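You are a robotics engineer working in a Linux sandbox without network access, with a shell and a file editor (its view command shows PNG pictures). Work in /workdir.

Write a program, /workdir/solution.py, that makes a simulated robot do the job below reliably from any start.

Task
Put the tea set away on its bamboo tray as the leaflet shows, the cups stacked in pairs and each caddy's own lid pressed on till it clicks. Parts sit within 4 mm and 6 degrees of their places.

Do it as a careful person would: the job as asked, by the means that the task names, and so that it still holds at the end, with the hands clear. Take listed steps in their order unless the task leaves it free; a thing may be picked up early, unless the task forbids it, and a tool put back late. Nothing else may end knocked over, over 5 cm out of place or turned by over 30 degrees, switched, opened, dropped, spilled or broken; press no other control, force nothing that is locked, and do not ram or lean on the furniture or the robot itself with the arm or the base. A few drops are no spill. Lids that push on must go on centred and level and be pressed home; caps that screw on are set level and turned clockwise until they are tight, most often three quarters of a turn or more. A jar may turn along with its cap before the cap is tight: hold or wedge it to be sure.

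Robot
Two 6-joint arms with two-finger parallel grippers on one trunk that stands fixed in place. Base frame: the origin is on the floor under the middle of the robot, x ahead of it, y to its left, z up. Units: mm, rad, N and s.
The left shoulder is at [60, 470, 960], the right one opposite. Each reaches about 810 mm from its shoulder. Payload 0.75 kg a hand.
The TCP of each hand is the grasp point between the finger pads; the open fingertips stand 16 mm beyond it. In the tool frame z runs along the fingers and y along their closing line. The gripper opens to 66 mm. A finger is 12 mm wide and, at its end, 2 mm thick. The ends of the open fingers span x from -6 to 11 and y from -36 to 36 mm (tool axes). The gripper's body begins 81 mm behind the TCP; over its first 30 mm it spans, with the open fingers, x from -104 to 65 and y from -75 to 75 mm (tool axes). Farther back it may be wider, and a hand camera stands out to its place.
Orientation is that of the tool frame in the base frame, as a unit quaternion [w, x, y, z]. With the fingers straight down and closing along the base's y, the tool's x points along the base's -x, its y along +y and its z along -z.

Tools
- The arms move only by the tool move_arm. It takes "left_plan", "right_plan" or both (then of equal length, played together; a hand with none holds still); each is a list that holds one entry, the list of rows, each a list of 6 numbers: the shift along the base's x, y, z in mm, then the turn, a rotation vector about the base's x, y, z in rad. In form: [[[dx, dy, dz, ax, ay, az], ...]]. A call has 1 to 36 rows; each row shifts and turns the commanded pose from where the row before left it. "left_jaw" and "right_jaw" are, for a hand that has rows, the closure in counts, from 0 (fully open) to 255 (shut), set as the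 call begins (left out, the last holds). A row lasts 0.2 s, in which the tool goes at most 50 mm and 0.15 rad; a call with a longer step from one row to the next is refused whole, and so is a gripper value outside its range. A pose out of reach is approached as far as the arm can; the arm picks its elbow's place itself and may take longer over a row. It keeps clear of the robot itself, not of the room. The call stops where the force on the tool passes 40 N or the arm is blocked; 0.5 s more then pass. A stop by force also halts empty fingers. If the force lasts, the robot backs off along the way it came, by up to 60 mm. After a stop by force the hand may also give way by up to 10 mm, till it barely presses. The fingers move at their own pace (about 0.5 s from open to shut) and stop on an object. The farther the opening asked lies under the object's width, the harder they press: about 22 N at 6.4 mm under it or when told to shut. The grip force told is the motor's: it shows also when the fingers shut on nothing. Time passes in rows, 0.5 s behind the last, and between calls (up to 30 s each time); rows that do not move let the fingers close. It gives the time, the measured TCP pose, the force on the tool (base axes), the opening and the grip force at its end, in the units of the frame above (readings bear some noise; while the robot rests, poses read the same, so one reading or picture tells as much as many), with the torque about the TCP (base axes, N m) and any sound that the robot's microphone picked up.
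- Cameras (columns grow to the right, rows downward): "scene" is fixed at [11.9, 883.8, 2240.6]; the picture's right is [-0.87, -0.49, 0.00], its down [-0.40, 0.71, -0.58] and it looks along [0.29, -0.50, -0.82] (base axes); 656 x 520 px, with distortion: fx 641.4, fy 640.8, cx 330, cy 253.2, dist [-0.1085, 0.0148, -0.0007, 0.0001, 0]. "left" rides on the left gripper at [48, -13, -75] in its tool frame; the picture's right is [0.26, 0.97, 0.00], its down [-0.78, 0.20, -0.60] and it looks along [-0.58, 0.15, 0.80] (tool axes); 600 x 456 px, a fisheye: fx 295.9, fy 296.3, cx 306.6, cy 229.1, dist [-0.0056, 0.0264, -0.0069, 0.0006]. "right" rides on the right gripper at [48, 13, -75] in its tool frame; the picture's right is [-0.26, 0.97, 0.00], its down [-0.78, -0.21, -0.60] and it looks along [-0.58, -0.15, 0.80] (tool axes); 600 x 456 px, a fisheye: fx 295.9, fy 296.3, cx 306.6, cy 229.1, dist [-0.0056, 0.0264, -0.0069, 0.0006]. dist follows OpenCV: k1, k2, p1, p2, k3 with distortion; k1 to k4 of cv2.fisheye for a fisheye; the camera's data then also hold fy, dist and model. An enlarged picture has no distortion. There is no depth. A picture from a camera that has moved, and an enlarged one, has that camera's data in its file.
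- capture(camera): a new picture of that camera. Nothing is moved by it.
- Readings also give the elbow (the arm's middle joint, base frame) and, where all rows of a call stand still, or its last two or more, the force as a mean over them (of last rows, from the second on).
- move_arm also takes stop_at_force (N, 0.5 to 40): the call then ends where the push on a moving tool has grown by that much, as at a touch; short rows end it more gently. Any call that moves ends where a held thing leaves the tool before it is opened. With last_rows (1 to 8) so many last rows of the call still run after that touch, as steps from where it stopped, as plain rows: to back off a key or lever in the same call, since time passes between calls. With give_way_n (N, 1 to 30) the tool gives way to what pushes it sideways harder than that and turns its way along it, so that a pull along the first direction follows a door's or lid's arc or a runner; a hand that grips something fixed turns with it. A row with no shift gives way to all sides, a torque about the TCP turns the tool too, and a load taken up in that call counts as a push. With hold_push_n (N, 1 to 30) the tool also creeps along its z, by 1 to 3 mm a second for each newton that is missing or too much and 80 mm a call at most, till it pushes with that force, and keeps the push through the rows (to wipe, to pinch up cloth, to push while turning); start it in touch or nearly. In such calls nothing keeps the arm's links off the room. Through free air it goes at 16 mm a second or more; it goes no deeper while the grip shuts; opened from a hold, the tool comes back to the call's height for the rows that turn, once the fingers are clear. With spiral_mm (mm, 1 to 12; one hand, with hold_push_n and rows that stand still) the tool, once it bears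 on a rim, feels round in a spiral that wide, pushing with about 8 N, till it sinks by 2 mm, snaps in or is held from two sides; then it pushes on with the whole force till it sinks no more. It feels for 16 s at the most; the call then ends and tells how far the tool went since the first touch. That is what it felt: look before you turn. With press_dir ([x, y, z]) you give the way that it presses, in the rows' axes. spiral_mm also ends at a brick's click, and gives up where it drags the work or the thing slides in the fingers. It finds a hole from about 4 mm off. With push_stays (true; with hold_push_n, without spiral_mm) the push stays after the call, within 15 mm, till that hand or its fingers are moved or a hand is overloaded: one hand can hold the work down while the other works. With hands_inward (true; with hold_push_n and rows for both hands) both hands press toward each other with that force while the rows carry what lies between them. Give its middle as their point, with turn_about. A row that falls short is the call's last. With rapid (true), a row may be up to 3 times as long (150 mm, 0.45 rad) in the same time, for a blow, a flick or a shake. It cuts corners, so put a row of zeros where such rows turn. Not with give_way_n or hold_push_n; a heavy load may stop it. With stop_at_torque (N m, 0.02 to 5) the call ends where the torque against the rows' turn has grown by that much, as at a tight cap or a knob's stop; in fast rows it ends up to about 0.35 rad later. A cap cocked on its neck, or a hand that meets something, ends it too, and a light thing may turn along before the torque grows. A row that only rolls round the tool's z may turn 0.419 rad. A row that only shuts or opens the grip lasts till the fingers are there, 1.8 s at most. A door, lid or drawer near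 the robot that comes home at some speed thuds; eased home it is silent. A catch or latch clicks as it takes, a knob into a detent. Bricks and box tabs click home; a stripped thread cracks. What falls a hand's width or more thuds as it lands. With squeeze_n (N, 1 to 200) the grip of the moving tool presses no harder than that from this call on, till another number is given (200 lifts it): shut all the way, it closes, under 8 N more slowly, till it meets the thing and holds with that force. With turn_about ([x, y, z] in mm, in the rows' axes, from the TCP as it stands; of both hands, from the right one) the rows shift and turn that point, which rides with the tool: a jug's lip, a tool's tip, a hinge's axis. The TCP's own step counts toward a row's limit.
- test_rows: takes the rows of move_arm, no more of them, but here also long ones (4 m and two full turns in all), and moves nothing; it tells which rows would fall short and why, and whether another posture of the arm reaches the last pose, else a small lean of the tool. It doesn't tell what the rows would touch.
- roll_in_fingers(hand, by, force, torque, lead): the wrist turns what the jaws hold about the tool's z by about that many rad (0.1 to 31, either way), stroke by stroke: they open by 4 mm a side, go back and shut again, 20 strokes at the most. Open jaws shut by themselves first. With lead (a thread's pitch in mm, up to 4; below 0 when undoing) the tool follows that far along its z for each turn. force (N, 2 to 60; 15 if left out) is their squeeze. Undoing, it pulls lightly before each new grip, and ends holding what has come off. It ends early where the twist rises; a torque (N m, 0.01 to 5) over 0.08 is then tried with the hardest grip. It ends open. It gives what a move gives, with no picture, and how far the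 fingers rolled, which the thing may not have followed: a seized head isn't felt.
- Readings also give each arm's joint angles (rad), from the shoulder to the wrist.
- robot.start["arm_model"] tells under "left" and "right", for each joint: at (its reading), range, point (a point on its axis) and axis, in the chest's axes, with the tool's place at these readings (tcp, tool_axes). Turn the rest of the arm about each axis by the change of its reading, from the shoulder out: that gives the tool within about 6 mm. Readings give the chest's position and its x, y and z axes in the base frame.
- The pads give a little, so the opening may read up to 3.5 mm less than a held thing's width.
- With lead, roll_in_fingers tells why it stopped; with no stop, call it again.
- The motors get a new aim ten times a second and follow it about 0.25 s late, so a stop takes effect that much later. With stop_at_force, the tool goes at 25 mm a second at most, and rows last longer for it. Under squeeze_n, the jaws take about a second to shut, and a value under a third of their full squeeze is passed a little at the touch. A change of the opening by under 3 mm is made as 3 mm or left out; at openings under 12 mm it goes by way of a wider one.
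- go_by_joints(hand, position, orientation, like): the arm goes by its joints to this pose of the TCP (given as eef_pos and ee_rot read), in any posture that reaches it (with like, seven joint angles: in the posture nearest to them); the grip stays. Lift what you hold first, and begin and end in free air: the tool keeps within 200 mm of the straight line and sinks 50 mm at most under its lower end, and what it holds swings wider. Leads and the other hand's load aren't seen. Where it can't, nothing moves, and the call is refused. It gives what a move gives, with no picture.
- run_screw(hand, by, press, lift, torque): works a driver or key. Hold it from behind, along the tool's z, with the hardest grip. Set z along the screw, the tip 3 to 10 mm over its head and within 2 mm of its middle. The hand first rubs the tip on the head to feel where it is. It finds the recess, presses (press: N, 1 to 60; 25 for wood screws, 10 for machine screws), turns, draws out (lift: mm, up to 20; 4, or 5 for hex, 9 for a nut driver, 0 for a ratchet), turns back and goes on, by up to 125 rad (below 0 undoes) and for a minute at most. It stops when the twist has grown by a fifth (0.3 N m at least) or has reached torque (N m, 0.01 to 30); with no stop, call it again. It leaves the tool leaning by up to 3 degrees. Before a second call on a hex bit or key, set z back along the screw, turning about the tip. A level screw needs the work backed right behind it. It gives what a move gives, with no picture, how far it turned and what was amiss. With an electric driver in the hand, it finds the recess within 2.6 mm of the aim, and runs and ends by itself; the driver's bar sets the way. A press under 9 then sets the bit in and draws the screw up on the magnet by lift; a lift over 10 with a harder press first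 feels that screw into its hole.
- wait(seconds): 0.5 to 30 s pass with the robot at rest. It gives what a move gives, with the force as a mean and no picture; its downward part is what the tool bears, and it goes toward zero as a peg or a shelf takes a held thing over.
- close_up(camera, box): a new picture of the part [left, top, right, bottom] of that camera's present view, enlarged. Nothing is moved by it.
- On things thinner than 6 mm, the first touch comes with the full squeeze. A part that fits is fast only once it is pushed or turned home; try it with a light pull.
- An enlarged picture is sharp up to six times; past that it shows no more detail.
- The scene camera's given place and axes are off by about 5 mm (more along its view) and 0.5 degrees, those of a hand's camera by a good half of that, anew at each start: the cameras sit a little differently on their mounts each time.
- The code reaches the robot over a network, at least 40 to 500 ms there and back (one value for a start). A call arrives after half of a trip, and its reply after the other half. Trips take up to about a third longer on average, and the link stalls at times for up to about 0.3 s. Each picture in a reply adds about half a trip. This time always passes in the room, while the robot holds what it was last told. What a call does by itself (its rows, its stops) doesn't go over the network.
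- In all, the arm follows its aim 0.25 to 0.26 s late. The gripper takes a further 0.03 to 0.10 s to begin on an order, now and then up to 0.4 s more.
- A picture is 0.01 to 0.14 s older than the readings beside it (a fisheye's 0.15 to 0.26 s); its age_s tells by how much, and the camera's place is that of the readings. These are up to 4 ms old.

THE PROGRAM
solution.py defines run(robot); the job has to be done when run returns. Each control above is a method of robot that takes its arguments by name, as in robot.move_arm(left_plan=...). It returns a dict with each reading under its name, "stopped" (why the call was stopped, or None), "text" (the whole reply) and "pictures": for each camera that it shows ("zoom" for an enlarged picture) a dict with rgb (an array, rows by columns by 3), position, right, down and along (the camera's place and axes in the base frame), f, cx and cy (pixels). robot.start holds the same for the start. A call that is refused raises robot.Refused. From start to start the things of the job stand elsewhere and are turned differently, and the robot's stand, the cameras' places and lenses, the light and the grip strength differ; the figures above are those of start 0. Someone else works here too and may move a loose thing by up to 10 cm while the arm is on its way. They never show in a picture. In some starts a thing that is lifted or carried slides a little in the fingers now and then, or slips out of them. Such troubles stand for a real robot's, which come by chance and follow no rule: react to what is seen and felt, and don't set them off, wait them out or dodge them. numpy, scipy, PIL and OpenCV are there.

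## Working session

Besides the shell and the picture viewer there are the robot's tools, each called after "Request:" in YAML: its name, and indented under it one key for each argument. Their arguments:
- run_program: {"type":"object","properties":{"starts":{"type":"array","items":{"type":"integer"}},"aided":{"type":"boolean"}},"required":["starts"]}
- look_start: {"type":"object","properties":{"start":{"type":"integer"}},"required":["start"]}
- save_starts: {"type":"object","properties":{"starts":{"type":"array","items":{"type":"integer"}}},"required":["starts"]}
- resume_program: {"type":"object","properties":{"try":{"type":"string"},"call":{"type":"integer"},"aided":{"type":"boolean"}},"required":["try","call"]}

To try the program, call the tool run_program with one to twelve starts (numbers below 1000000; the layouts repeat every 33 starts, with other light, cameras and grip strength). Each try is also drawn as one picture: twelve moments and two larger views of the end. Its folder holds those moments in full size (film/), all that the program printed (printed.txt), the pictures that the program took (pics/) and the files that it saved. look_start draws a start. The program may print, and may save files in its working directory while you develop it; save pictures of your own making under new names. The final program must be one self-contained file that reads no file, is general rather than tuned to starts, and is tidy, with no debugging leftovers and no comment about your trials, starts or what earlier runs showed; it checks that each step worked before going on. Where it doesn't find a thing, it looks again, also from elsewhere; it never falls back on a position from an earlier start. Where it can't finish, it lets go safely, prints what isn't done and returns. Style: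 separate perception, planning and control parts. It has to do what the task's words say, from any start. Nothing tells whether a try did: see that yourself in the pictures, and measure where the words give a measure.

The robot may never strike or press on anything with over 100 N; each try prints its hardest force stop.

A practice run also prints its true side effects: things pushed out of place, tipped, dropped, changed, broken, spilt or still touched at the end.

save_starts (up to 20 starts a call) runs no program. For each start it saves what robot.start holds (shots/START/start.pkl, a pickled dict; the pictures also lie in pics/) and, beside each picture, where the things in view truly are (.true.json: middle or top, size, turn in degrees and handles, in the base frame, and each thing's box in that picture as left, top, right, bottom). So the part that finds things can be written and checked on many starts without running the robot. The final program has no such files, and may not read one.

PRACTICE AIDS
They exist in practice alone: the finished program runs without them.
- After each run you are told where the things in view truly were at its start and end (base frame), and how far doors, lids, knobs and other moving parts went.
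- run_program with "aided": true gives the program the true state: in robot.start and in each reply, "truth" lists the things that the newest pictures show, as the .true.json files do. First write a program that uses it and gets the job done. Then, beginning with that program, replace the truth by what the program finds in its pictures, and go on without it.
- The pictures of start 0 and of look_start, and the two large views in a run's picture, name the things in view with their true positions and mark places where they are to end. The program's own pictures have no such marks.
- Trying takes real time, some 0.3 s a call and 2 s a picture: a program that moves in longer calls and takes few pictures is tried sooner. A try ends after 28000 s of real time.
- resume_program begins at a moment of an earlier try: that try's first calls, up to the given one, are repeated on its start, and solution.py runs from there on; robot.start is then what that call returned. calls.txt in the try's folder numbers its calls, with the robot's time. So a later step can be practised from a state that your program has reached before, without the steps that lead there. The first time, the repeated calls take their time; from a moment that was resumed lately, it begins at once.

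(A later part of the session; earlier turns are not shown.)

```bash
cd /workdir && cat src/00_head.py src/28_obstacles.py src/28_strays.py src/29_world.py src/30_plan.py
```

```text
"""Puts the tea set away on its bamboo tray in the order of the leaflet.

Units are mm, rad, N and s. A pose is a 4 x 4 matrix. The file has four parts:
shapes, perception, planning and control.
"""
import copy
import functools
import itertools
from dataclasses import dataclass, replace

import cv2
import numpy as np
from scipy import ndimage
from scipy.spatial import ConvexHull
from scipy.spatial.transform import Rotation

TABLE_Z = 740.0
DEG = np.pi / 180
UP = np.array([0.0, 0.0, 1.0])


# ---------------------------------------------------------------- geometry

def unit(v):
    v = np.asarray(v, float)
    return v / np.maximum(np.linalg.norm(v, axis=-1, keepdims=True), 1e-12)


def wrap(angle):
    return (angle + np.pi) % (2 * np.pi) - np.pi


def rotation(vector):
    return Rotation.from_rotvec(vector).as_matrix()


def rotation_vector(matrix):
    return Rotation.from_matrix(matrix).as_rotvec()


def make_pose(position=(0, 0, 0), axes=None):
    pose = np.tile(np.eye(4), (*np.shape(position)[:-1], 1, 1))
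    pose[..., :3, 3] = position
    if axes is not None:
        pose[..., :3, :3] = axes
    return pose


def upright(x, y, z, yaw=0.0):
    return make_pose((x, y, z), rotation(UP * yaw))


def inverse(pose):
    return make_pose(-pose[:3, :3].T @ pose[:3, 3], pose[:3, :3].T)


def apply(pose, points):
    """The points moved by a pose, or by each of an array of poses."""
    shift = pose[:3, 3] if pose.ndim == 2 else pose[..., None, :3, 3]
    return np.asarray(points, float) @ np.swapaxes(pose[..., :3, :3], -1, -2) + shift


def nudged(pose, step):
    """The pose shifted by step[:3] and turned about its own origin by step[3:]."""
    return make_pose(pose[:3, 3] + step[:3], rotation(step[3:]) @ pose[:3, :3])


def lifted(pose, height):
    return make_pose(UP * height) @ pose


def difference(pose, other):
    """The step that nudges other onto pose."""
    return np.r_[pose[:3, 3] - other[:3, 3], rotation_vector(pose[:3, :3] @ other[:3, :3].T)]


def carried(lever):
    """The matrix that turns a pose step into the step of a pose carried along at this lever."""
    matrix = np.eye(6)
    matrix[:3, 3:] = np.cross(np.eye(3), lever).T
    return matrix


def turn_between(a, b):
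    """The smallest rotation that takes direction a to direction b."""
    axis = np.cross(a, b)
    return rotation(unit(axis) * np.arctan2(np.linalg.norm(axis), np.dot(a, b)))


def yaw_of(pose):
    return np.arctan2(pose[1, 0] - pose[0, 1], pose[0, 0] + pose[1, 1])


def tilt_of(pose):
    return np.arccos(np.clip(pose[2, 2], -1, 1))


def levelled(pose, z=TABLE_Z):
    """The pose set upright at this height."""
    return upright(*pose[:2, 3], z, yaw_of(pose))


def spread(shift, turn):
    """A covariance of pose steps from the standard deviations of shift and turn."""
    return np.diag(np.r_[np.broadcast_to(shift, 3), np.broadcast_to(turn, 3)] ** 2)


FAR = 100.0     # what is farther off than this does not matter


def posts_of(body):
    """Upright cylinders that hold the body, each as x, y, top and radius."""
    if tilt_of(body.pose) < 15 * DEG:
        return [(*apply(body.pose, (x, 0, top)), radius) for x, radius, top in body.shape.posts]
    return [(*apply(body.pose, UP * z)[:2], top_of(body), body.shape.reach) for z in (0, body.shape.height)]


class Obstacles:
    """Tells how far points are from some bodies and from a map of heights."""

    def __init__(self, bodies, clutter=None):
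        self.clutter = clutter
        self.trays = [inverse(body.pose) for body in bodies if body.shape is TRAY]
        self.posts = [post for body in bodies for post in posts_of(body)]

    def clearance(self, points):
        """The distance to the nearest obstacle, not counting the table; negative inside."""
        def beyond(aside, above):
            return np.hypot(np.maximum(aside, 0), np.maximum(above, 0)) + np.minimum(np.maximum(aside, above), 0)

        x, y, z = points.reshape(-1, 3).T.copy()
        gaps = np.full(len(z), FAR) if self.clutter is None else np.minimum(self.clutter.clearance(points), FAR).ravel()
        for post_x, post_y, top, radius in self.posts:
            around = radius + FAR
            near = np.flatnonzero((np.abs(x - post_x) < around) & (np.abs(y - post_y) < around) & (z < top + FAR))
            aside = np.hypot(x[near] - post_x, y[near] - post_y) - radius
            gaps[near] = np.minimum(gaps[near], beyond(aside, z[near] - top))
        for to_tray in self.trays:
            near = np.flatnonzero(z < TABLE_Z + TRAY_TOP + FAR)
            own = apply(to_tray, np.c_[x[near], y[near], z[near]])
            aside = (np.abs(own[:, :2]) - TRAY_HALF).max(-1)
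            gaps[near] = np.minimum(gaps[near], beyond(aside, own[:, 2] - TRAY_TOP))
        return gaps.reshape(points.shape[:-1])
def odd_places(pictures, known, clutter):
    """The middles of lumps, largest first, that the pictures show and that are neither known nor in this clutter."""
    grid, parts = clutter.grid, [body for body in known if body.shape is not TRAY]
    points = np.stack([grid.at(TABLE_Z + level) for level in np.arange(8, 75, grid.step)])
    odd = views = 0
    for picture in pictures:
        colours, seen = picture.look_at(points, parts)
        over_tray = ~picture.look_at(points, known)[1]
        seen &= np.linalg.norm(grid.xy - picture.eye[:2], axis=-1) < 1.7 * (picture.eye[2] - points[..., 2])
        seen[seen] = clutter.in_plain_view(picture.eye, points[seen])
        odd, views = odd + (seen & ~is_cloth(colours) & ~(over_tray & is_bamboo(colours))), views + seen
    unexplained = (clutter.inland > 0) & (Obstacles(known, clutter).clearance(points) > 0)
    solid = (odd > 0.65 * views) & (views >= 2) & unexplained
    bulk, places = ndimage.gaussian_filter(np.float32(solid), 2, mode="constant"), []
    while bulk.max() > 0.1 and len(places) < 5:
        distance = np.linalg.norm(points - points.reshape(-1, 3)[bulk.argmax()], axis=-1)
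        places.append(points[solid & (distance < 36)].mean(0))
        bulk[distance < 50] = 0
    return places


def all_directions():
    """Axes whose z points every way, some 30 degrees apart."""
    return [about_z(heading) @ about_y(tilt) for tilt in np.arange(0, 181, 30) * DEG
            for heading in np.linspace(0, 2 * np.pi, max(1, round(12 * np.sin(tilt))), endpoint=False)]


def fit_across(pictures, body, others, covariance):
    """The body fitted to one picture after the other, the evidence that they give for it, and their mean support."""
    for turning in (False, True) if body.shape.directed else (False,):
        if turning:
            body, covariance = find_turn(pictures, body, others), covariance + turn_doubt(body, 3 * DEG)
        for picture in pictures[::-1]:
            fit = fit_pose(picture, [body], others, covariance + spread(0.8, 0.006), wide=False)
            body, covariance = body.at(fit.pose), fit.covariance
    fits = [fit_pose(picture, [body], others, spread(1.2, 0.01), wide=False) for picture in pictures]
    supports = [fit.support - 1.5 * wrong_colour(picture, body, others) for picture, fit in zip(pictures, fits)]
    return body, sum((support - 0.3) * fit.count for support, fit in zip(supports, fits)), np.mean(supports or 0)


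def find_stray(pictures, shape, middle, others):
    """As fit_across, for a part that lies in any way about this middle."""
    guesses = [Body(shape, make_pose(middle - axes[:, 2] * shape.height / 2, axes)) for axes in all_directions()]
    pictures, found = best_pictures(pictures, guesses[0], others, 5), [(guesses[0], 0, 0)]
    for first in range(min(len(pictures), 2)):
        fits = [fit_pose(pictures[first], [guess], others, spread(7, 0.2)) for guess in guesses]
        for fit in sorted(fits, key=lambda fit: (0.3 - fit.support) * fit.count)[:6]:
            found.append(fit_across(pictures[first:] + pictures[:first], Body(shape, fit.pose), others, fit.covariance))
    return max(found, key=lambda result: result[1] * (1.2 if tilt_of(result[0].pose) < 20 * DEG else 1))
class World:
    """What is known of the table: the tray, the parts seated on it, the loose ones and the clutter."""

    def __init__(self, tray=None):
        self.tray, self.seated, self.loose, self.clutter = tray, {}, {}, None
        self.clicked = set()    # the lids that were heard to click
        self.taken = []         # spots on the cloth that turned out not to be free
        self.first_tray = self.first_clutter = None

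    def undone(self, names=SEATS):
        return [name for name in names if name not in self.seated or SEATS[name].pressed and name not in self.clicked]

    def missing(self):
        return [name for name in PARTS if name not in self.seated and name not in self.loose]

    def open_seats(self):
        """The parts whose seats are empty and ready for them."""
        return [name for name, seat in SEATS.items() if name not in self.seated and seat.base in (None, *self.seated)]

    def settle(self, name, pose):
        """Notes a part as seated, with its top as near to that of this pose on the tray as the seat's play allows."""
        seat, top = self.seat(name), UP * PARTS[name].height
        shift = (apply(pose, top) - apply(seat, top)) * [1, 1, 0]
        self.seated[name] = upright(*(seat[:3, 3] + unit(shift) * min(np.linalg.norm(shift), PLAY)), yaw_of(pose))

    def enter(self, body):
        """Notes a missing part that has turned up: in a seat that fits it, or loose."""
        on_tray = inverse(self.tray) @ body.pose
        names = [name for name in self.missing() if PARTS[name] is body.shape]
        for name in self.open_seats():
            if PARTS[name] is body.shape and sits_right(name, on_tray, self.seat(name)):
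                self.swap_names(name, names[0])
                self.settle(name, on_tray)
                return
        pose = levelled(body.pose) if stands(body) else out_of_table(body).pose
        self.loose[names[0]] = Body(body.shape, pose, names[0])

    def on_tray(self, tray=None):
        """The tray and the parts seated on it."""
        tray = self.tray if tray is None else tray
        return [Body(TRAY, tray, "tray"), *(Body(PARTS[name], tray @ pose, name) for name, pose in self.seated.items())]

    def bodies(self, without=None):
        return [body for body in [*self.on_tray(), *self.loose.values()] if body.name != without]

    def obstacles(self, without=None):
        return Obstacles(self.bodies(without) + self.taken, self.clutter)

    def seat(self, name):
        """The pose in the tray's frame at which a part belongs."""
        seat = SEATS[name]
        if seat.base is None:
            return upright(*RECESSES[name][:2], seat.rise, seat.yaw)
        return upright(*(self.seated[seat.base][:3, 3] + seat.rise * UP))

    def swap_names(self, name, other):
        """Lets two loose parts of one shape trade names; one of the two may be missing."""
        renamed = {name: other, other: name}
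        bodies = [Body(body.shape, body.pose, renamed.get(body.name, body.name)) for body in self.loose.values()]
        self.loose = {body.name: body for body in bodies}

    def ahead(self, name):
        """The world with every other seat filled, up to the end of this part's step."""
        later = copy.copy(self)
        later.seated = dict(self.seated)
        for step in STEPS:
            later.seated.update({other: later.seat(other) for other in self.undone(step) if other != name})
            if name in step:
                return later


def fit_either(picture, guesses, others):
    """The fit from the first of some guesses, each a body and its covariance, unless a later one is clearly better."""
    fits = [fit_pose(picture, [body], others, covariance) for body, covariance in guesses]
    enough = 0.7 * fits[0].count + 1    # a guess that is mostly hidden proves little
    return max(fits, key=lambda fit: fit.support * min(fit.count / enough, 1) + 0.07 * (fit is fits[0]))


def turn_doubt(body, angle):
    """The covariance of a turn about the body's own axis, if that shows."""
    axis = np.r_[0, 0, 0, body.pose[:3, 2]]
    return np.outer(axis, axis) * angle ** 2 * body.shape.directed


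def about_face(body):
    return body.at(body.pose @ upright(0, 0, 0, np.pi))


def fit_loose(picture, body, others, doubt):
    """The fit of a part that stands about where it was last seen."""
    covariance = spread((doubt, doubt, 1.5), 0.01 if stands(body) else 0.05) + turn_doubt(body, 3 * DEG)
    guesses = [body]
    if body.shape.directed and stands(body) and doubt > 3:
        turned = find_turn([picture], body.at(fit_pose(picture, [body], others, covariance).pose), others)
        guesses = sorted([turned, about_face(turned)], key=lambda guess: abs(difference(guess.pose, body.pose)[5]))
    return fit_either(picture, [(guess, covariance) for guess in guesses], others)


def fit_held(picture, load, others):
    """The fit of a part in the fingers; it may have slid down or swung about their closing line."""
    body = load.moved(picture.tool)
    frame = carried(body.position - apply(picture.tool, PINCH)) @ np.kron(np.eye(2), picture.tool[:3, :3])
    snug, slack = (frame @ covariance @ frame.T + turn_doubt(body, 2 * DEG) for covariance in
                   (spread((2, 1.2, 2), (0.02, 0.05, 0.02)), spread((4, 1.2, 4), (0.02, 0.2, 0.02))))
    slid = [(body.at(lifted(body.pose, -slide)), slack) for slide in (0, 8, 16, 24)]
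    return fit_either(picture, [(body, snug), *slid, *[(about_face(body), snug)] * body.shape.directed], others)


def fit_seated(picture, body, others):
    """The fit of a part in its seat; it may be wedged there or stand on the rim."""
    snug, slack = (covariance + turn_doubt(body, 4 * DEG) for covariance in (spread(1.5, 0.02), spread(4, 0.15)))
    return fit_either(picture, [(body, snug), *((body.at(lifted(body.pose, rise)), slack) for rise in (3, 12))], others)


def fit_recess(picture, name, tray, others):
    """The tray's pose, shifted so that the mouth of one recess lies best on the picture."""
    x, y, radius = RECESSES[name]
    edges = visible_edges(picture, [Body(TRAY, tray)], others, 2.5).moved(inverse(tray))
    edges = edges[(np.hypot(*(edges.points[:, :2] - (x, y)).T) < radius + 2) & (edges.points[:, 2] > TRAY_TOP - 3)]
    if len(edges) < 20:
        return tray
    fit = refine(picture, edges, tray, tray, np.linalg.inv(spread((0.7, 0.7, 0.01), 1e-4)), (3, 2))
    return fit.pose if fit.support > 0.5 else tray


def sits_right(name, pose, seat, share=0.8):
    """Whether a part at this pose is in its seat, to within this share of what is allowed."""
    miss = difference(pose, seat) / share
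    return (np.hypot(*miss[:2]) < 4.2 and miss[2] < 4 + SEATS[name].pressed and tilt_of(pose) < share * 5.7 * DEG
            and (not PARTS[name].directed or abs(miss[5]) < 5.2 * DEG))


def align_on_tray(pictures, world):
    """Updates the tray's place. Returns the pictures that show it well, each put where it agrees with that place."""
    middle, doubt = world.tray[:3, 3], spread((5, 5, 2), (0.006, 0.006, 0.03))
    fits = {picture: fit_pose(picture, world.on_tray(), [], doubt) for picture in pictures
            if picture.shows(picture.project(middle)) and picture.pixels_per_mm(middle) > 0.85}
    note("align", [(round(fit.support, 2), fit.count) for fit in fits.values()])
    fits = {picture: fit for picture, fit in fits.items() if fit.support > 0.42 and fit.count > 300}
    if fits:
        world.tray = levelled(max(fits.values(), key=lambda fit: fit.support * fit.count).pose)
    for picture, fit in fits.items():
        picture.place(world.tray @ inverse(fit.pose) @ picture.pose)
    return list(fits)


def review_seats(pictures, world):
    """Takes what aligned pictures no longer show in its seat off the list, from the top of each stack."""
    for name in reversed(list(world.seated)):
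        if all(SEATS[other].base != name for other in world.seated):
            body = Body(PARTS[name], world.tray @ world.seated[name])
            others = [other for other in world.on_tray() if other.name != name]
            body, _, support = fit_across(best_pictures(pictures, body, others, 3), body, others, spread(1.5, 0.04))
            note("review", name, True, support, difference(inverse(world.tray) @ body.pose, world.seat(name)), tilt_of(body.pose) / DEG)
            if support < 0.3 or not sits_right(name, inverse(world.tray) @ body.pose, world.seat(name), 1):
                del world.seated[name]
# ---------------------------------------------------------------- planning

def bearing(hand, point):
    """The direction from the shoulder to a point, seen from above."""
    return np.arctan2(point[..., 1] - SHOULDER[hand][1], point[..., 0] - SHOULDER[hand][0])


def glide(hand, start, end, count):
    """Tool poses, easing in and out, along which the wrist goes straight and the hand turns within its range."""
    wrists = [pose[:3, 3] - WRIST * pose[:3, 2] for pose in (start, end)]
    headings = [bearing(hand, wrist) + wrap(heading_of(pose) - bearing(hand, wrist))
                for pose, wrist in zip((start, end), wrists)]
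    first, last = (about_z(-heading) @ pose[:3, :3] for heading, pose in zip(headings, (start, end)))
    tipping = rotation_vector(last @ first.T)
    poses = []
    for part in (1 - np.cos(np.pi * np.arange(1, count + 1) / count)) / 2:
        axes = about_z(headings[0] + part * (headings[1] - headings[0])) @ rotation(part * tipping) @ first
        poses.append(make_pose(wrists[0] + part * (wrists[1] - wrists[0]) + WRIST * axes[:, 2], axes))
    return np.array(poses)


def lookouts(hand, random=None):
    """Tool poses, high over everything, from which the camera sees this hand's side of the table."""
    side = 1 if hand == "left" else -1
    spots = [(420, 70, 970, 0, 10), (520, 170, 960, 0, 15), (530, 400, 960, 0, 15), (400, 420, 970, 60, 0),
             (400, 330, 970, -70, 0), (280, 400, 970, 0, 0), (290, 130, 970, 0, 0)]
    if random is not None:
        spots += random.uniform((-40, -60, -20, -40, 0), (30, 60, 0, 40, 10), (len(spots), 5))
    return [make_pose((x, side * y, z), hand_axes(side * heading * DEG, lean * DEG))
            for x, y, z, heading, lean in spots]


def telling_view(calibration, picture, random):
    """The tool pose, well over the table, from which a picture of the tray would add most to the calibration."""
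    model, tray, camera = picture.model, calibration.tray, copy.copy(picture)
    marks = apply(tray, box_corners((-120, 0, 120), (-75, 0, 75), (TRAY_TOP,)))
    best = (-np.inf, None)
    for _ in range(700):
        heading = bearing(model.hand, tray[:3, 3]) + random.uniform(-1.9, 1.9)
        axes = hand_axes(heading, random.uniform(-15, 40) * DEG)
        sight = axes @ unit([random.uniform(-0.5, -0.1), random.uniform(-0.3, 0.3), 1])
        eye = marks[4] - random.uniform(190, 320) * sight
        tool = make_pose(eye - axes @ model.mount[:3, 3], axes)
        if tool[2, 3] < TABLE_Z + 150 or tool[0, 3] > marks[:, 0].max() - 60 or model.leeway(tool) < 0:
            continue
        camera.place(tool @ model.mount)
        hidden = trace(camera.fingers, camera.eye, unit(marks - camera.eye))[1] >= 0
        if (camera.shows(camera.project(marks)) & ~hidden).sum() >= 7:
            gain = np.linalg.slogdet(calibration.doubt(model.hand, model.joints(tool)) + spread(0.2, 0.002))[1]
            best = max(best, (gain, tool), key=lambda pair: pair[0])
    return best[1]


def views_of(model, point, distance, obstacles, random):
    """Tool poses in free air from which the camera looks down on a point, and its lines of sight."""
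    heading, lean, ahead, away = random.uniform((-1.3, -0.2, -0.45, 0.92), (1.3, 0.8, -0.2, 1.08), (200, 4)).T
    axes = hand_axes(bearing(model.hand, point) + heading, lean)
    sights = unit(axes[..., 2] + ahead[:, None] * axes[..., 0])
    tools = make_pose(point - distance * away[:, None] * sights - axes @ model.mount[:3, 3], axes)
    free = (model.leeway(tools) > 0.02) & (room(obstacles, tools, hand_balls(model.hand, WIDEST)) > 22)
    free &= tools[:, 2, 3] > TABLE_Z + 0.55 * distance
    return tools[free], sights[free]


def tray_views(model, world, random):
    """Tool poses from which the camera looks steeply down on each half of the tray."""
    halves = apply(world.tray, [(-45, 0, TRAY_TOP), (45, 0, TRAY_TOP)])
    options = [views_of(model, middle, 240, world.obstacles(), random) for middle in halves]
    return [tools[np.abs(sights[:, 2] + 0.94).argmin()] for tools, sights in options if len(tools)]


def close_views(model, point, obstacles, random):
    """Tool poses from which the camera looks at a point from three sides, as far as the arm allows."""
    tools, sights = views_of(model, point, 185, obstacles, random)
    wanted = about_z(bearing(model.hand, point) + np.array([-1.6, 0, 1.6])) @ unit([0.75, 0, -1])
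    return list(tools[np.unique((sights @ wanted.T).argmax(0))]) if len(tools) else []
```

```bash
cd /workdir && cat src/32_grasp.py src/34_route.py
```

```text
SHALLOW_LEANS = [27, 31, 33, 35, 37, 40]    # these go with a higher grip, for tight places
LEANS = np.r_[SHALLOW_LEANS, -180:-45:7.5, -45:-20:5, -20, -10, 0, 10:51:5, 53, 56, 60:180:7.5] * DEG
SHALLOW = np.arange(len(LEANS))[:, None] < len(SHALLOW_LEANS)
HEADINGS = np.arange(0, 360, 6) * DEG
RELEASE = 9.0                           # by how much the fingers open to let go
SLIDE = 12.0                            # by how much a carried part may slide down unnoticed
STAND_FRONT, STAND_TOP = 195.0, 860.0   # the robot keeps its hands out of its own stand
LID_TILT = 45 * DEG                     # a lid that is let go at this tilt on its edge settles upright
ELBOW_ROOM = 140.0                      # within this distance one part may be in the way of grasping another
RELAY_COST = 3.0                        # of setting a part down on the way and taking it anew


@functools.lru_cache(maxsize=None)
def hand_balls(hand, opening):
    """Rows of x, y, z in the tool frame and radius, which together outline the hand."""
    sections = np.array(FINGER_SECTIONS[::-1], float)
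    balls = []
    for z in (16, 12, 8, 4, 0, -5, -10, -16, -23, -31, -40, -50, -62):
        x0, x1, y0, y1 = (np.interp(z, sections[:, 0], column) for column in sections.T[1:])
        balls += [(x, side * (opening / 2 + y), z, 0) for side in (1, -1)
                  for x, y in ((x0, y0), (x1, y0), (x0, y1), (x1, y1), ((x0 + x1) / 2, y0), ((x0 + x1) / 2, y1))]
    balls += [(x, y, -89, 13) for x in (-10, 12) for y in np.linspace(-66, 66, 9)]
    balls += [(x, -14 if hand == "left" else 14, z, 13) for x, z in ((53, -81), (50, -95), (35, -98))]
    balls += [(x, y, z, 14) for x in (-100, -83, -66) for y in (-10, 10) for z in (-102, -126)]
    return np.array(balls + [(0, 0, z, 42) for z in (-135, -165, -200)])


def part_balls(load):
    """The outline of a held part, like that of the hand, allowing for it to slide down."""
    shape, ring = load.shape, about_z(np.arange(12) * np.pi / 6)[..., 0] * load.shape.radius
    ears = [(x + np.sign(x) * radius, 0, 14 - SLIDE) for x, radius, _ in shape.posts]
    points = np.vstack([ring - SLIDE * UP, ring + shape.height * UP, -SLIDE * UP, ears])
    return np.c_[apply(load.pose, points), np.zeros(len(points))]


def lowest(tools, balls):
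    """For each tool pose, the height of the lowest ball over the table."""
    return (apply(tools, balls[:, :3])[..., 2] - balls[:, 3]).min(-1) - TABLE_Z


def room(obstacles, tools, balls):
    """For each tool pose, how far the balls stay from the obstacles; bulky ones need more, also from the table."""
    points, bulky = apply(tools, balls[:, :3]), balls[:, 3] > 0
    stand = np.maximum(points[..., 0] - STAND_FRONT, points[..., 2] - STAND_TOP)
    table = np.where(bulky, points[..., 2] - TABLE_Z, np.inf)
    clearance = np.min([obstacles.clearance(points), stand, table], 0) - balls[:, 3]
    return np.where(bulky, 0.6 * clearance + 1, clearance).min(-1)


@functools.lru_cache(maxsize=None)
def grasps(shape):
    """The tool poses, in the shape's own frame, that hold it: by lean and by heading."""
    heading, lean = np.meshgrid(HEADINGS, LEANS)
    low, high = shape.grip[0], min(shape.grip[0] + 12, shape.height - 3)
    low, corner = low + SHALLOW * min(7, (shape.height - low) / 2), 5.5 * np.abs(np.sin(lean))
    height = np.where(np.cos(lean) > 0, low + corner, high - corner) + (16 - PINCH[2]) * np.cos(lean)
    axes = hand_axes(heading, lean)
    return make_pose(np.multiply.outer(height, UP) - axes @ PINCH, axes)


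def crowding(clearance):
    return np.where(clearance > 1.5, 5 * np.exp(-clearance.clip(0) / 3), np.inf)


@functools.lru_cache(maxsize=None)
def own_costs(shape, hand, opening):
    """What each grasp costs on the shape alone: the fingers keep off handle, spout, lip, and the lid under a knob."""
    across, steep = np.sin(HEADINGS) ** 2, np.cos(LEANS)[:, None] > 0.45
    costs = SHALLOW + (shape in (POT, PITCHER)) * (0.6 * across + np.where(across < 0.64, 0, np.where(steep, 20, 1)))
    if shape.solids is POT.solids:
        aloft, ears = upright(0, 0, 2000), replace(POT, posts=[post for post in POT.posts if post[0]])
        clearance = room(Obstacles([Body(ears, aloft)]), aloft @ grasps(shape), hand_balls(hand, opening))
        costs = costs + crowding(clearance - (shape is POT))
    return np.where(steep | (shape is not POT_LID), costs, np.inf)


def hold_costs(model, tools, obstacles, opening):
    """How awkward each tool pose is to come down to and to leave; infinite where the hand cannot be there."""
    costs, balls = np.full(tools.shape[:-2], np.inf), hand_balls(model.hand, opening)
    usable = (np.abs(lean_of(tools)) < 1.15) & (np.abs(tools[..., 2, 1]) < 0.56)
    leeway = np.zeros(costs.shape)
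    leeway[usable] = np.minimum(*(model.leeway(lifted(tools[usable], height)) for height in (-4, 65)))
    tools, lean = tools[leeway > 0], lean_of(tools[leeway > 0])
    off_line = wrap(heading_of(tools) - bearing(model.hand, tools[:, :3, 3]))
    bend = np.maximum(model.joints(tools)[:, 2] - UPPER_ARM_BEND, 0.2)
    costs[leeway > 0] = ((lean / 0.6) ** 2 + (lean < -0.01) * 0.3 + (tools[:, 2, 1] / 0.35) ** 2 + 0.1 * off_line ** 2
                         + 0.5 * np.exp(-leeway[leeway > 0] / 0.1) + 0.15 / bend ** 2
                         + crowding(room(obstacles, tools, balls) * (lowest(tools, balls) > 1.5)))
    return costs


def hold_costs_by_hand(models, body, obstacles, opening):
    tools = body.pose @ grasps(body.shape)
    return {hand: hold_costs(model, tools, obstacles, opening) for hand, model in models.items()}


def grasp_costs(models, body, obstacles, opening):
    """For each hand, the cost of each of the body's grasps."""
    return {hand: costs + own_costs(body.shape, hand, opening)
            for hand, costs in hold_costs_by_hand(models, body, obstacles, opening).items()}


def least(costs):
    return min(table.min() for table in costs.values())


def backed(tool, distance):
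    """The tool pose drawn upward, square to its closing line."""
    return make_pose(distance * unit(UP - tool[2, 1] * tool[:3, 1])) @ tool


def viewing_pose(model, body, grasp, obstacles):
    """A tool pose near a grasp from which the camera looks down on all of the body."""
    axes = hand_axes(heading_of(grasp), np.arange(0, 51, 10) * DEG)
    tools = make_pose(np.r_[middle_of(body)[:2], top_of(body)] - axes @ (PINCH + 50 * UP), axes)
    costs = hold_costs(model, tools, obstacles, WIDEST + 20)
    return tools[costs.argmin()] if np.isfinite(costs.min()) else backed(grasp, body.shape.height + 35)


@dataclass
class Transfer:
    """A part's way in one hand from where it is to a goal."""
    cost: float
    hand: str = None
    shape: Shape = None         # the part's shape, with the grip to use
    grasp: np.ndarray = None    # the tool's pose in the part's frame
    goal: np.ndarray = None     # the part's pose there, turned as the hand will hold it
    to_seat: bool = False


def cheapest(transfers):
    return min([Transfer(np.inf), *transfers], key=lambda transfer: transfer.cost)


def cheapest_transfer(shape, goal, picks, places, keep_turn):
    """The best transfer, from each hand's grasp costs at both ends; the goal's turn about its axis may be left free."""
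    transfers = []
    for hand in HANDS:
        first, second = picks[hand], 1.5 * places[hand]
        if keep_turn:
            lean, pick = np.unravel_index((first + second).argmin(), first.shape)
            place = pick
        else:
            lean = (first.min(1) + second.min(1)).argmin()
            pick, place = first[lean].argmin(), second[lean].argmin()
        turned = goal @ make_pose(axes=about_z(HEADINGS[place] - HEADINGS[pick]))
        cost = first[lean, pick] + second[lean, place]
        transfers.append(Transfer(cost, hand, shape, grasps(shape)[lean, pick], turned))
    return cheapest(transfers)


def plan_transfer(models, body, goal, obstacles, picks=None):
    """The next transfer that brings the body to the goal: straight there, or to a free spot to take it anew.

    Given the costs of picking it up among other obstacles, the transfer is always one to a free spot.
    """
    shape, best = body.shape, Transfer(np.inf)
    places = grasp_costs(models, body.at(goal), obstacles, shape.grip[1] + RELEASE)
    if picks is None:
        picks = grasp_costs(models, body, obstacles, shape.grip[2])
        best = cheapest_transfer(shape, goal, picks, places, shape.directed)
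        best.to_seat = True
    if best.cost > RELAY_COST + least(picks) + 1.5 * least(places):
        for spot in free_spots(shape, obstacles):
            there = hold_costs_by_hand(models, body.at(upright(*spot)), obstacles, shape.grip[2])
            for steps in range(len(HEADINGS)) if shape.directed else [0]:
                turned = {hand: np.roll(table, -steps, 1) for hand, table in there.items()}
                first = cheapest_transfer(shape, upright(*spot, HEADINGS[steps]), picks, turned, shape.directed)
                first.cost += (RELAY_COST + cheapest_transfer(shape, goal, turned, places, shape.directed).cost
                               + np.linalg.norm(spot - body.position) / 1000)
                best = cheapest([best, first])
    return best


def choose_transfer(models, world, name):
    """The next transfer toward a seat. Of several loose parts that fit it, the easiest is given its name."""
    goal = world.tray @ world.seat(name)
    alike = [body for body in world.loose.values() if body.shape is PARTS[name]]
    transfers = {body.name: plan_transfer(models, body, goal, world.obstacles(body.name))
                 for body in [body for body in alike if not stands(body)] or alike}
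    best = min(transfers, key=lambda other: transfers[other].cost)
    world.swap_names(name, best)
    return transfers[best]


def plan_standing(models, body, obstacles, spots):
    """The next transfer that stands a part on one of these spots, if need be after laying it down another way."""
    def goals(spots, orientations):
        poses = [resting(shape, spot, axes) for spot in spots for axes in orientations]
        return [(pose, hold_costs_by_hand(models, body.at(pose), obstacles, shape.grip[2])) for pose in poses]

    def transfer(picks, goal, places):
        found = cheapest_transfer(shape, goal, picks, places, False)
        found.cost += np.linalg.norm(goal[:3, 3] - body.position) / 300
        return found

    shape, picks = body.shape, grasp_costs(models, body, obstacles, body.shape.grip[2])
    spots = sorted(spots, key=lambda spot: np.linalg.norm(spot - body.position))
    standing_up = goals(spots, [np.eye(3)])
    options = [transfer(picks, *goal) for goal in standing_up]
    if cheapest(options).cost > 12 and shape.height < 1.2 * shape.radius:
        options += [transfer(picks, *goal) for goal in goals(spots[:16], about_z(HEADINGS[::5]) @ about_y(LID_TILT))]
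    if cheapest(options).cost > 16:
        for goal, there in goals(spots[:16], about_z(HEADINGS[::5]) @ about_y(np.pi / 2)):
            options.append(transfer(picks, goal, there))
            options[-1].cost += RELAY_COST + cheapest(transfer(there, *last) for last in standing_up).cost
    return cheapest(options)


def plan_righting(models, world, body):
    """The next transfer that stands a toppled part up."""
    obstacles, shapes = world.obstacles(body.name), [body.shape, *OTHER_GRIPS.get(body.shape, ())]
    spots = free_spots(body.shape, obstacles)
    return cheapest(plan_standing(models, Body(shape, body.pose), obstacles, spots) for shape in shapes)


def plan_clearing(models, world, body):
    """The nearest part that may keep the hands from a body, and a transfer that takes it out of the way."""
    def distance(point):
        return np.hypot(*(point - middle_of(body))[:2])

    for other in sorted(world.loose.values(), key=lambda other: distance(other.position)):
        if other is not body and stands(other) and distance(other.position) < ELBOW_ROOM:
            obstacles = world.obstacles(other.name)
            spots = [spot for spot in free_spots(other.shape, obstacles) if distance(spot) > ELBOW_ROOM + 10]
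            transfer = plan_standing(models, other, obstacles, spots)
            if transfer.hand and tilt_of(transfer.goal) < DEG:
                return other.name, transfer
    return None, None


def plan_rescue(models, world):
    """A loose part that would be hemmed in by the time of its turn, and a transfer that takes it to a free spot."""
    for name, body in world.loose.items():
        last = [other for other in SEATS if PARTS[other] is body.shape][-1]
        later = world.ahead(last)
        hemmed = Obstacles([other for other in later.bodies() if other is not body], world.clutter)
        picks = grasp_costs(models, body, world.obstacles(name), body.shape.grip[2])
        if least(grasp_costs(models, body, hemmed, body.shape.grip[2])) > least(picks) + 2:
            goal = later.tray @ later.seat(last)
            transfer = plan_transfer(models, body, goal, hemmed, picks)
            if transfer.cost < plan_transfer(models, body, goal, hemmed).cost:
                return name, transfer
    return None, None


def plan_set_down(model, load, tool, obstacles):
    """The pose on a free spot, near the tool and upright if it can be, in which the hand can leave its load."""
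    below, spots = np.r_[middle_of(load.moved(tool))[:2], TABLE_Z], free_spots(load.shape, obstacles)
    if spare_room(load.shape, obstacles)[obstacles.clutter.grid.index(below)] > 2:
        spots.append(below)
    squared = about_z(np.arctan2(load.pose[1, 0], load.pose[1, 1]))     # turns the closing line onto the part's y
    best, opening = (np.inf, None), load.shape.grip[1] + RELEASE
    for tilt, spot in itertools.product((0, 1, -1, 2), spots):
        goals = resting(load.shape, spot, about_z(HEADINGS) @ about_y(tilt * np.pi / 2) @ squared)
        drop = max(2 - lowest(goals[0] @ inverse(load.pose), hand_balls(model.hand, opening)), 0)
        goals = lifted(goals, drop)
        tools = goals @ inverse(load.pose)
        costs = (hold_costs(model, tools, obstacles, opening) + 15 * abs(tilt) + 2 * drop
                 + np.linalg.norm(spot - below) / 60 + np.abs(wrap(heading_of(tools) - heading_of(tool))))
        best = min(best, (costs.min(), goals[costs.argmin()]), key=lambda pair: pair[0])
    return best[1]


def spare_room(shape, obstacles):
    """For each place on the cloth, how much room would be left round a part that stood there."""
    beside = obstacles.clearance(obstacles.clutter.grid.at(TABLE_Z + 5)) - shape.reach
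    return np.minimum(beside, 3 * (obstacles.clutter.inland - shape.radius - 4))


def free_spots(shape, obstacles):
    """Places on the cloth, a hand's width apart, with room to set a part down."""
    places, spare, spots = obstacles.clutter.grid.xy, spare_room(shape, obstacles), []
    while spare.max() > 8:
        spot = places.reshape(-1, 2)[spare.argmax()]
        spare[np.linalg.norm(places - spot, axis=-1) < 55] = 0
        spots.append(np.r_[spot, TABLE_Z])
    return spots


def pressing_pose(models, point):
    """The hand, and its pose with the shut fingertips on the point, that can press there most nearly upright."""
    best = (np.inf, None, None)
    for (hand, model), lean in itertools.product(models.items(), np.arange(10, 61, 5) * DEG):
        axes = hand_axes(bearing(hand, point), lean)
        tool = make_pose(point - axes @ FINGERTIP, axes)
        leeway = min(model.leeway(lifted(tool, -10)), model.leeway(lifted(tool, 45)))
        if leeway > 0:
            best = min(best, (lean + np.exp(-leeway / 0.08), hand, tool), key=lambda option: option[0])
    return best[1:]
FARTHEST_PULL = 40.0    # how far the tray may be moved from where it stood


def drawn_in(model, tool, by):
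    """The tool pose drawn level toward the shoulder by this much, or by more if the arm would not reach it."""
    wrist = tool[:3, 3] - WRIST * tool[:3, 2] - apply(model.stand, SHOULDER[model.hand])
    excess = np.hypot(*wrist[:2]) - np.sqrt(max(598.0 ** 2 - wrist[2] ** 2, 0))
    return make_pose(np.r_[-unit(wrist[:2]) * max(by, excess), 0]) @ tool


def plan_route(model, start, end, balls, obstacles):
    """Tool poses to pass on the way: up, across at a height that clears everything, and down to the end."""
    def raised(tool, level):
        return drawn_in(model, lifted(tool, max(level - lowest(tool, balls), 0)), 0)

    best = (-np.inf, None)
    for inward, level in itertools.product((0, 80, 160), range(80, 230, 15)):
        first, last = raised(start, level), raised(end, level)
        stops = [first, drawn_in(model, first, inward), drawn_in(model, last, inward), last]
        poses = np.vstack([glide(model.hand, a, b, 24) for a, b in zip(stops, stops[1:])])
        spare = min(room(obstacles, poses, balls).min() - 16, lowest(poses, balls).min() - 45,
                    300 * (model.leeway(poses).min() + 0.04))
        best = max(best, (spare, stops), key=lambda pair: pair[0])
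        if spare > 0:
            break
    return [*best[1], end]


def seating_cost(models, world, order):
    """The costs of the hands' poses at the seats, if these parts are put away in this order."""
    world, costs = copy.copy(world), []
    for name in order:
        goal = Body(PARTS[name], world.tray @ world.seat(name))
        places = grasp_costs(models, goal, Obstacles(world.on_tray(), world.clutter), goal.shape.grip[1] + RELEASE)
        world.seated = {**world.seated, name: world.seat(name)}
        costs.append(min(least(places), 50))
    return np.array(costs)


def step_order(models, world, names):
    """The parts of one step, first the one whose seat is harder to reach past the other."""
    return min(itertools.permutations(names), key=lambda order: seating_cost(models, world, order).sum())


def worst_seat(models, tray, clutter):
    """The cost of the seat that would be hardest to reach with the tray at this pose."""
    world, worst = World(tray), 0
    world.clutter = clutter
    for step in STEPS:
        worst = max(worst, min(seating_cost(models, world, order).max() for order in itertools.permutations(step)))
        world.seated.update({name: world.seat(name) for name in step})
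    return worst


def pull_on(tray, hand):
    """Of the recess nearest to this hand: a point just over its middle, its radius, and the way to the shoulder."""
    recesses = [(apply(tray, (x, y, RECESS_FLOOR + 5)), radius) for x, y, radius in RECESSES.values()]
    middle, radius = min(recesses, key=lambda recess: np.linalg.norm(recess[0] - SHOULDER[hand]))
    return middle, radius, unit((SHOULDER[hand] - middle) * [1, 1, 0])


def pulled(tray, hand, length):
    """The tray's pose after such a pull; it slides and turns as its friction on the cloth has it."""
    middle, _, way = pull_on(tray, hand)
    lever = (middle - tray[:3, 3]) * [1, 1, 0]
    turn = np.cross(lever, length * way) / (TRAY_HALF @ TRAY_HALF / 3 + lever @ lever)
    return nudged(tray, np.r_[length * way - np.cross(turn, lever), turn])


def plan_pulls(models, world):
    """Pulls, each a hand and a length, that draw the empty tray a little nearer if a seat is out of easy reach."""
    best = (0 if world.seated else worst_seat(models, world.tray, world.clutter) - 0.5, [])
    corners = np.array([(-1, -1), (1, -1), (1, 1), (-1, 1)]) * TRAY_HALF
    outline = sampled_lines(*(np.c_[ends, np.full(4, 5)] for ends in (corners, np.roll(corners, 1, 0))), 10)[0]
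    obstacles = Obstacles(world.loose.values(), world.clutter)
    for count, length in ((2, 25), (2, 18), (1, 36), (1, 22)) if best[0] > 3.5 else ():
        for hands in itertools.permutations(HANDS, count):
            tray, possible = world.tray, True
            for hand in hands:
                possible &= pressing_pose({hand: models[hand]}, pull_on(tray, hand)[0])[0] is not None
                tray = pulled(tray, hand, length)
                possible &= obstacles.clearance(apply(tray, outline)).min() > 6
            if possible and np.linalg.norm(tray[:3, 3] - world.first_tray[:3, 3]) < FARTHEST_PULL:
                best = min(best, (worst_seat(models, tray, world.clutter), [(hand, length) for hand in hands]))
    return best[1]
```

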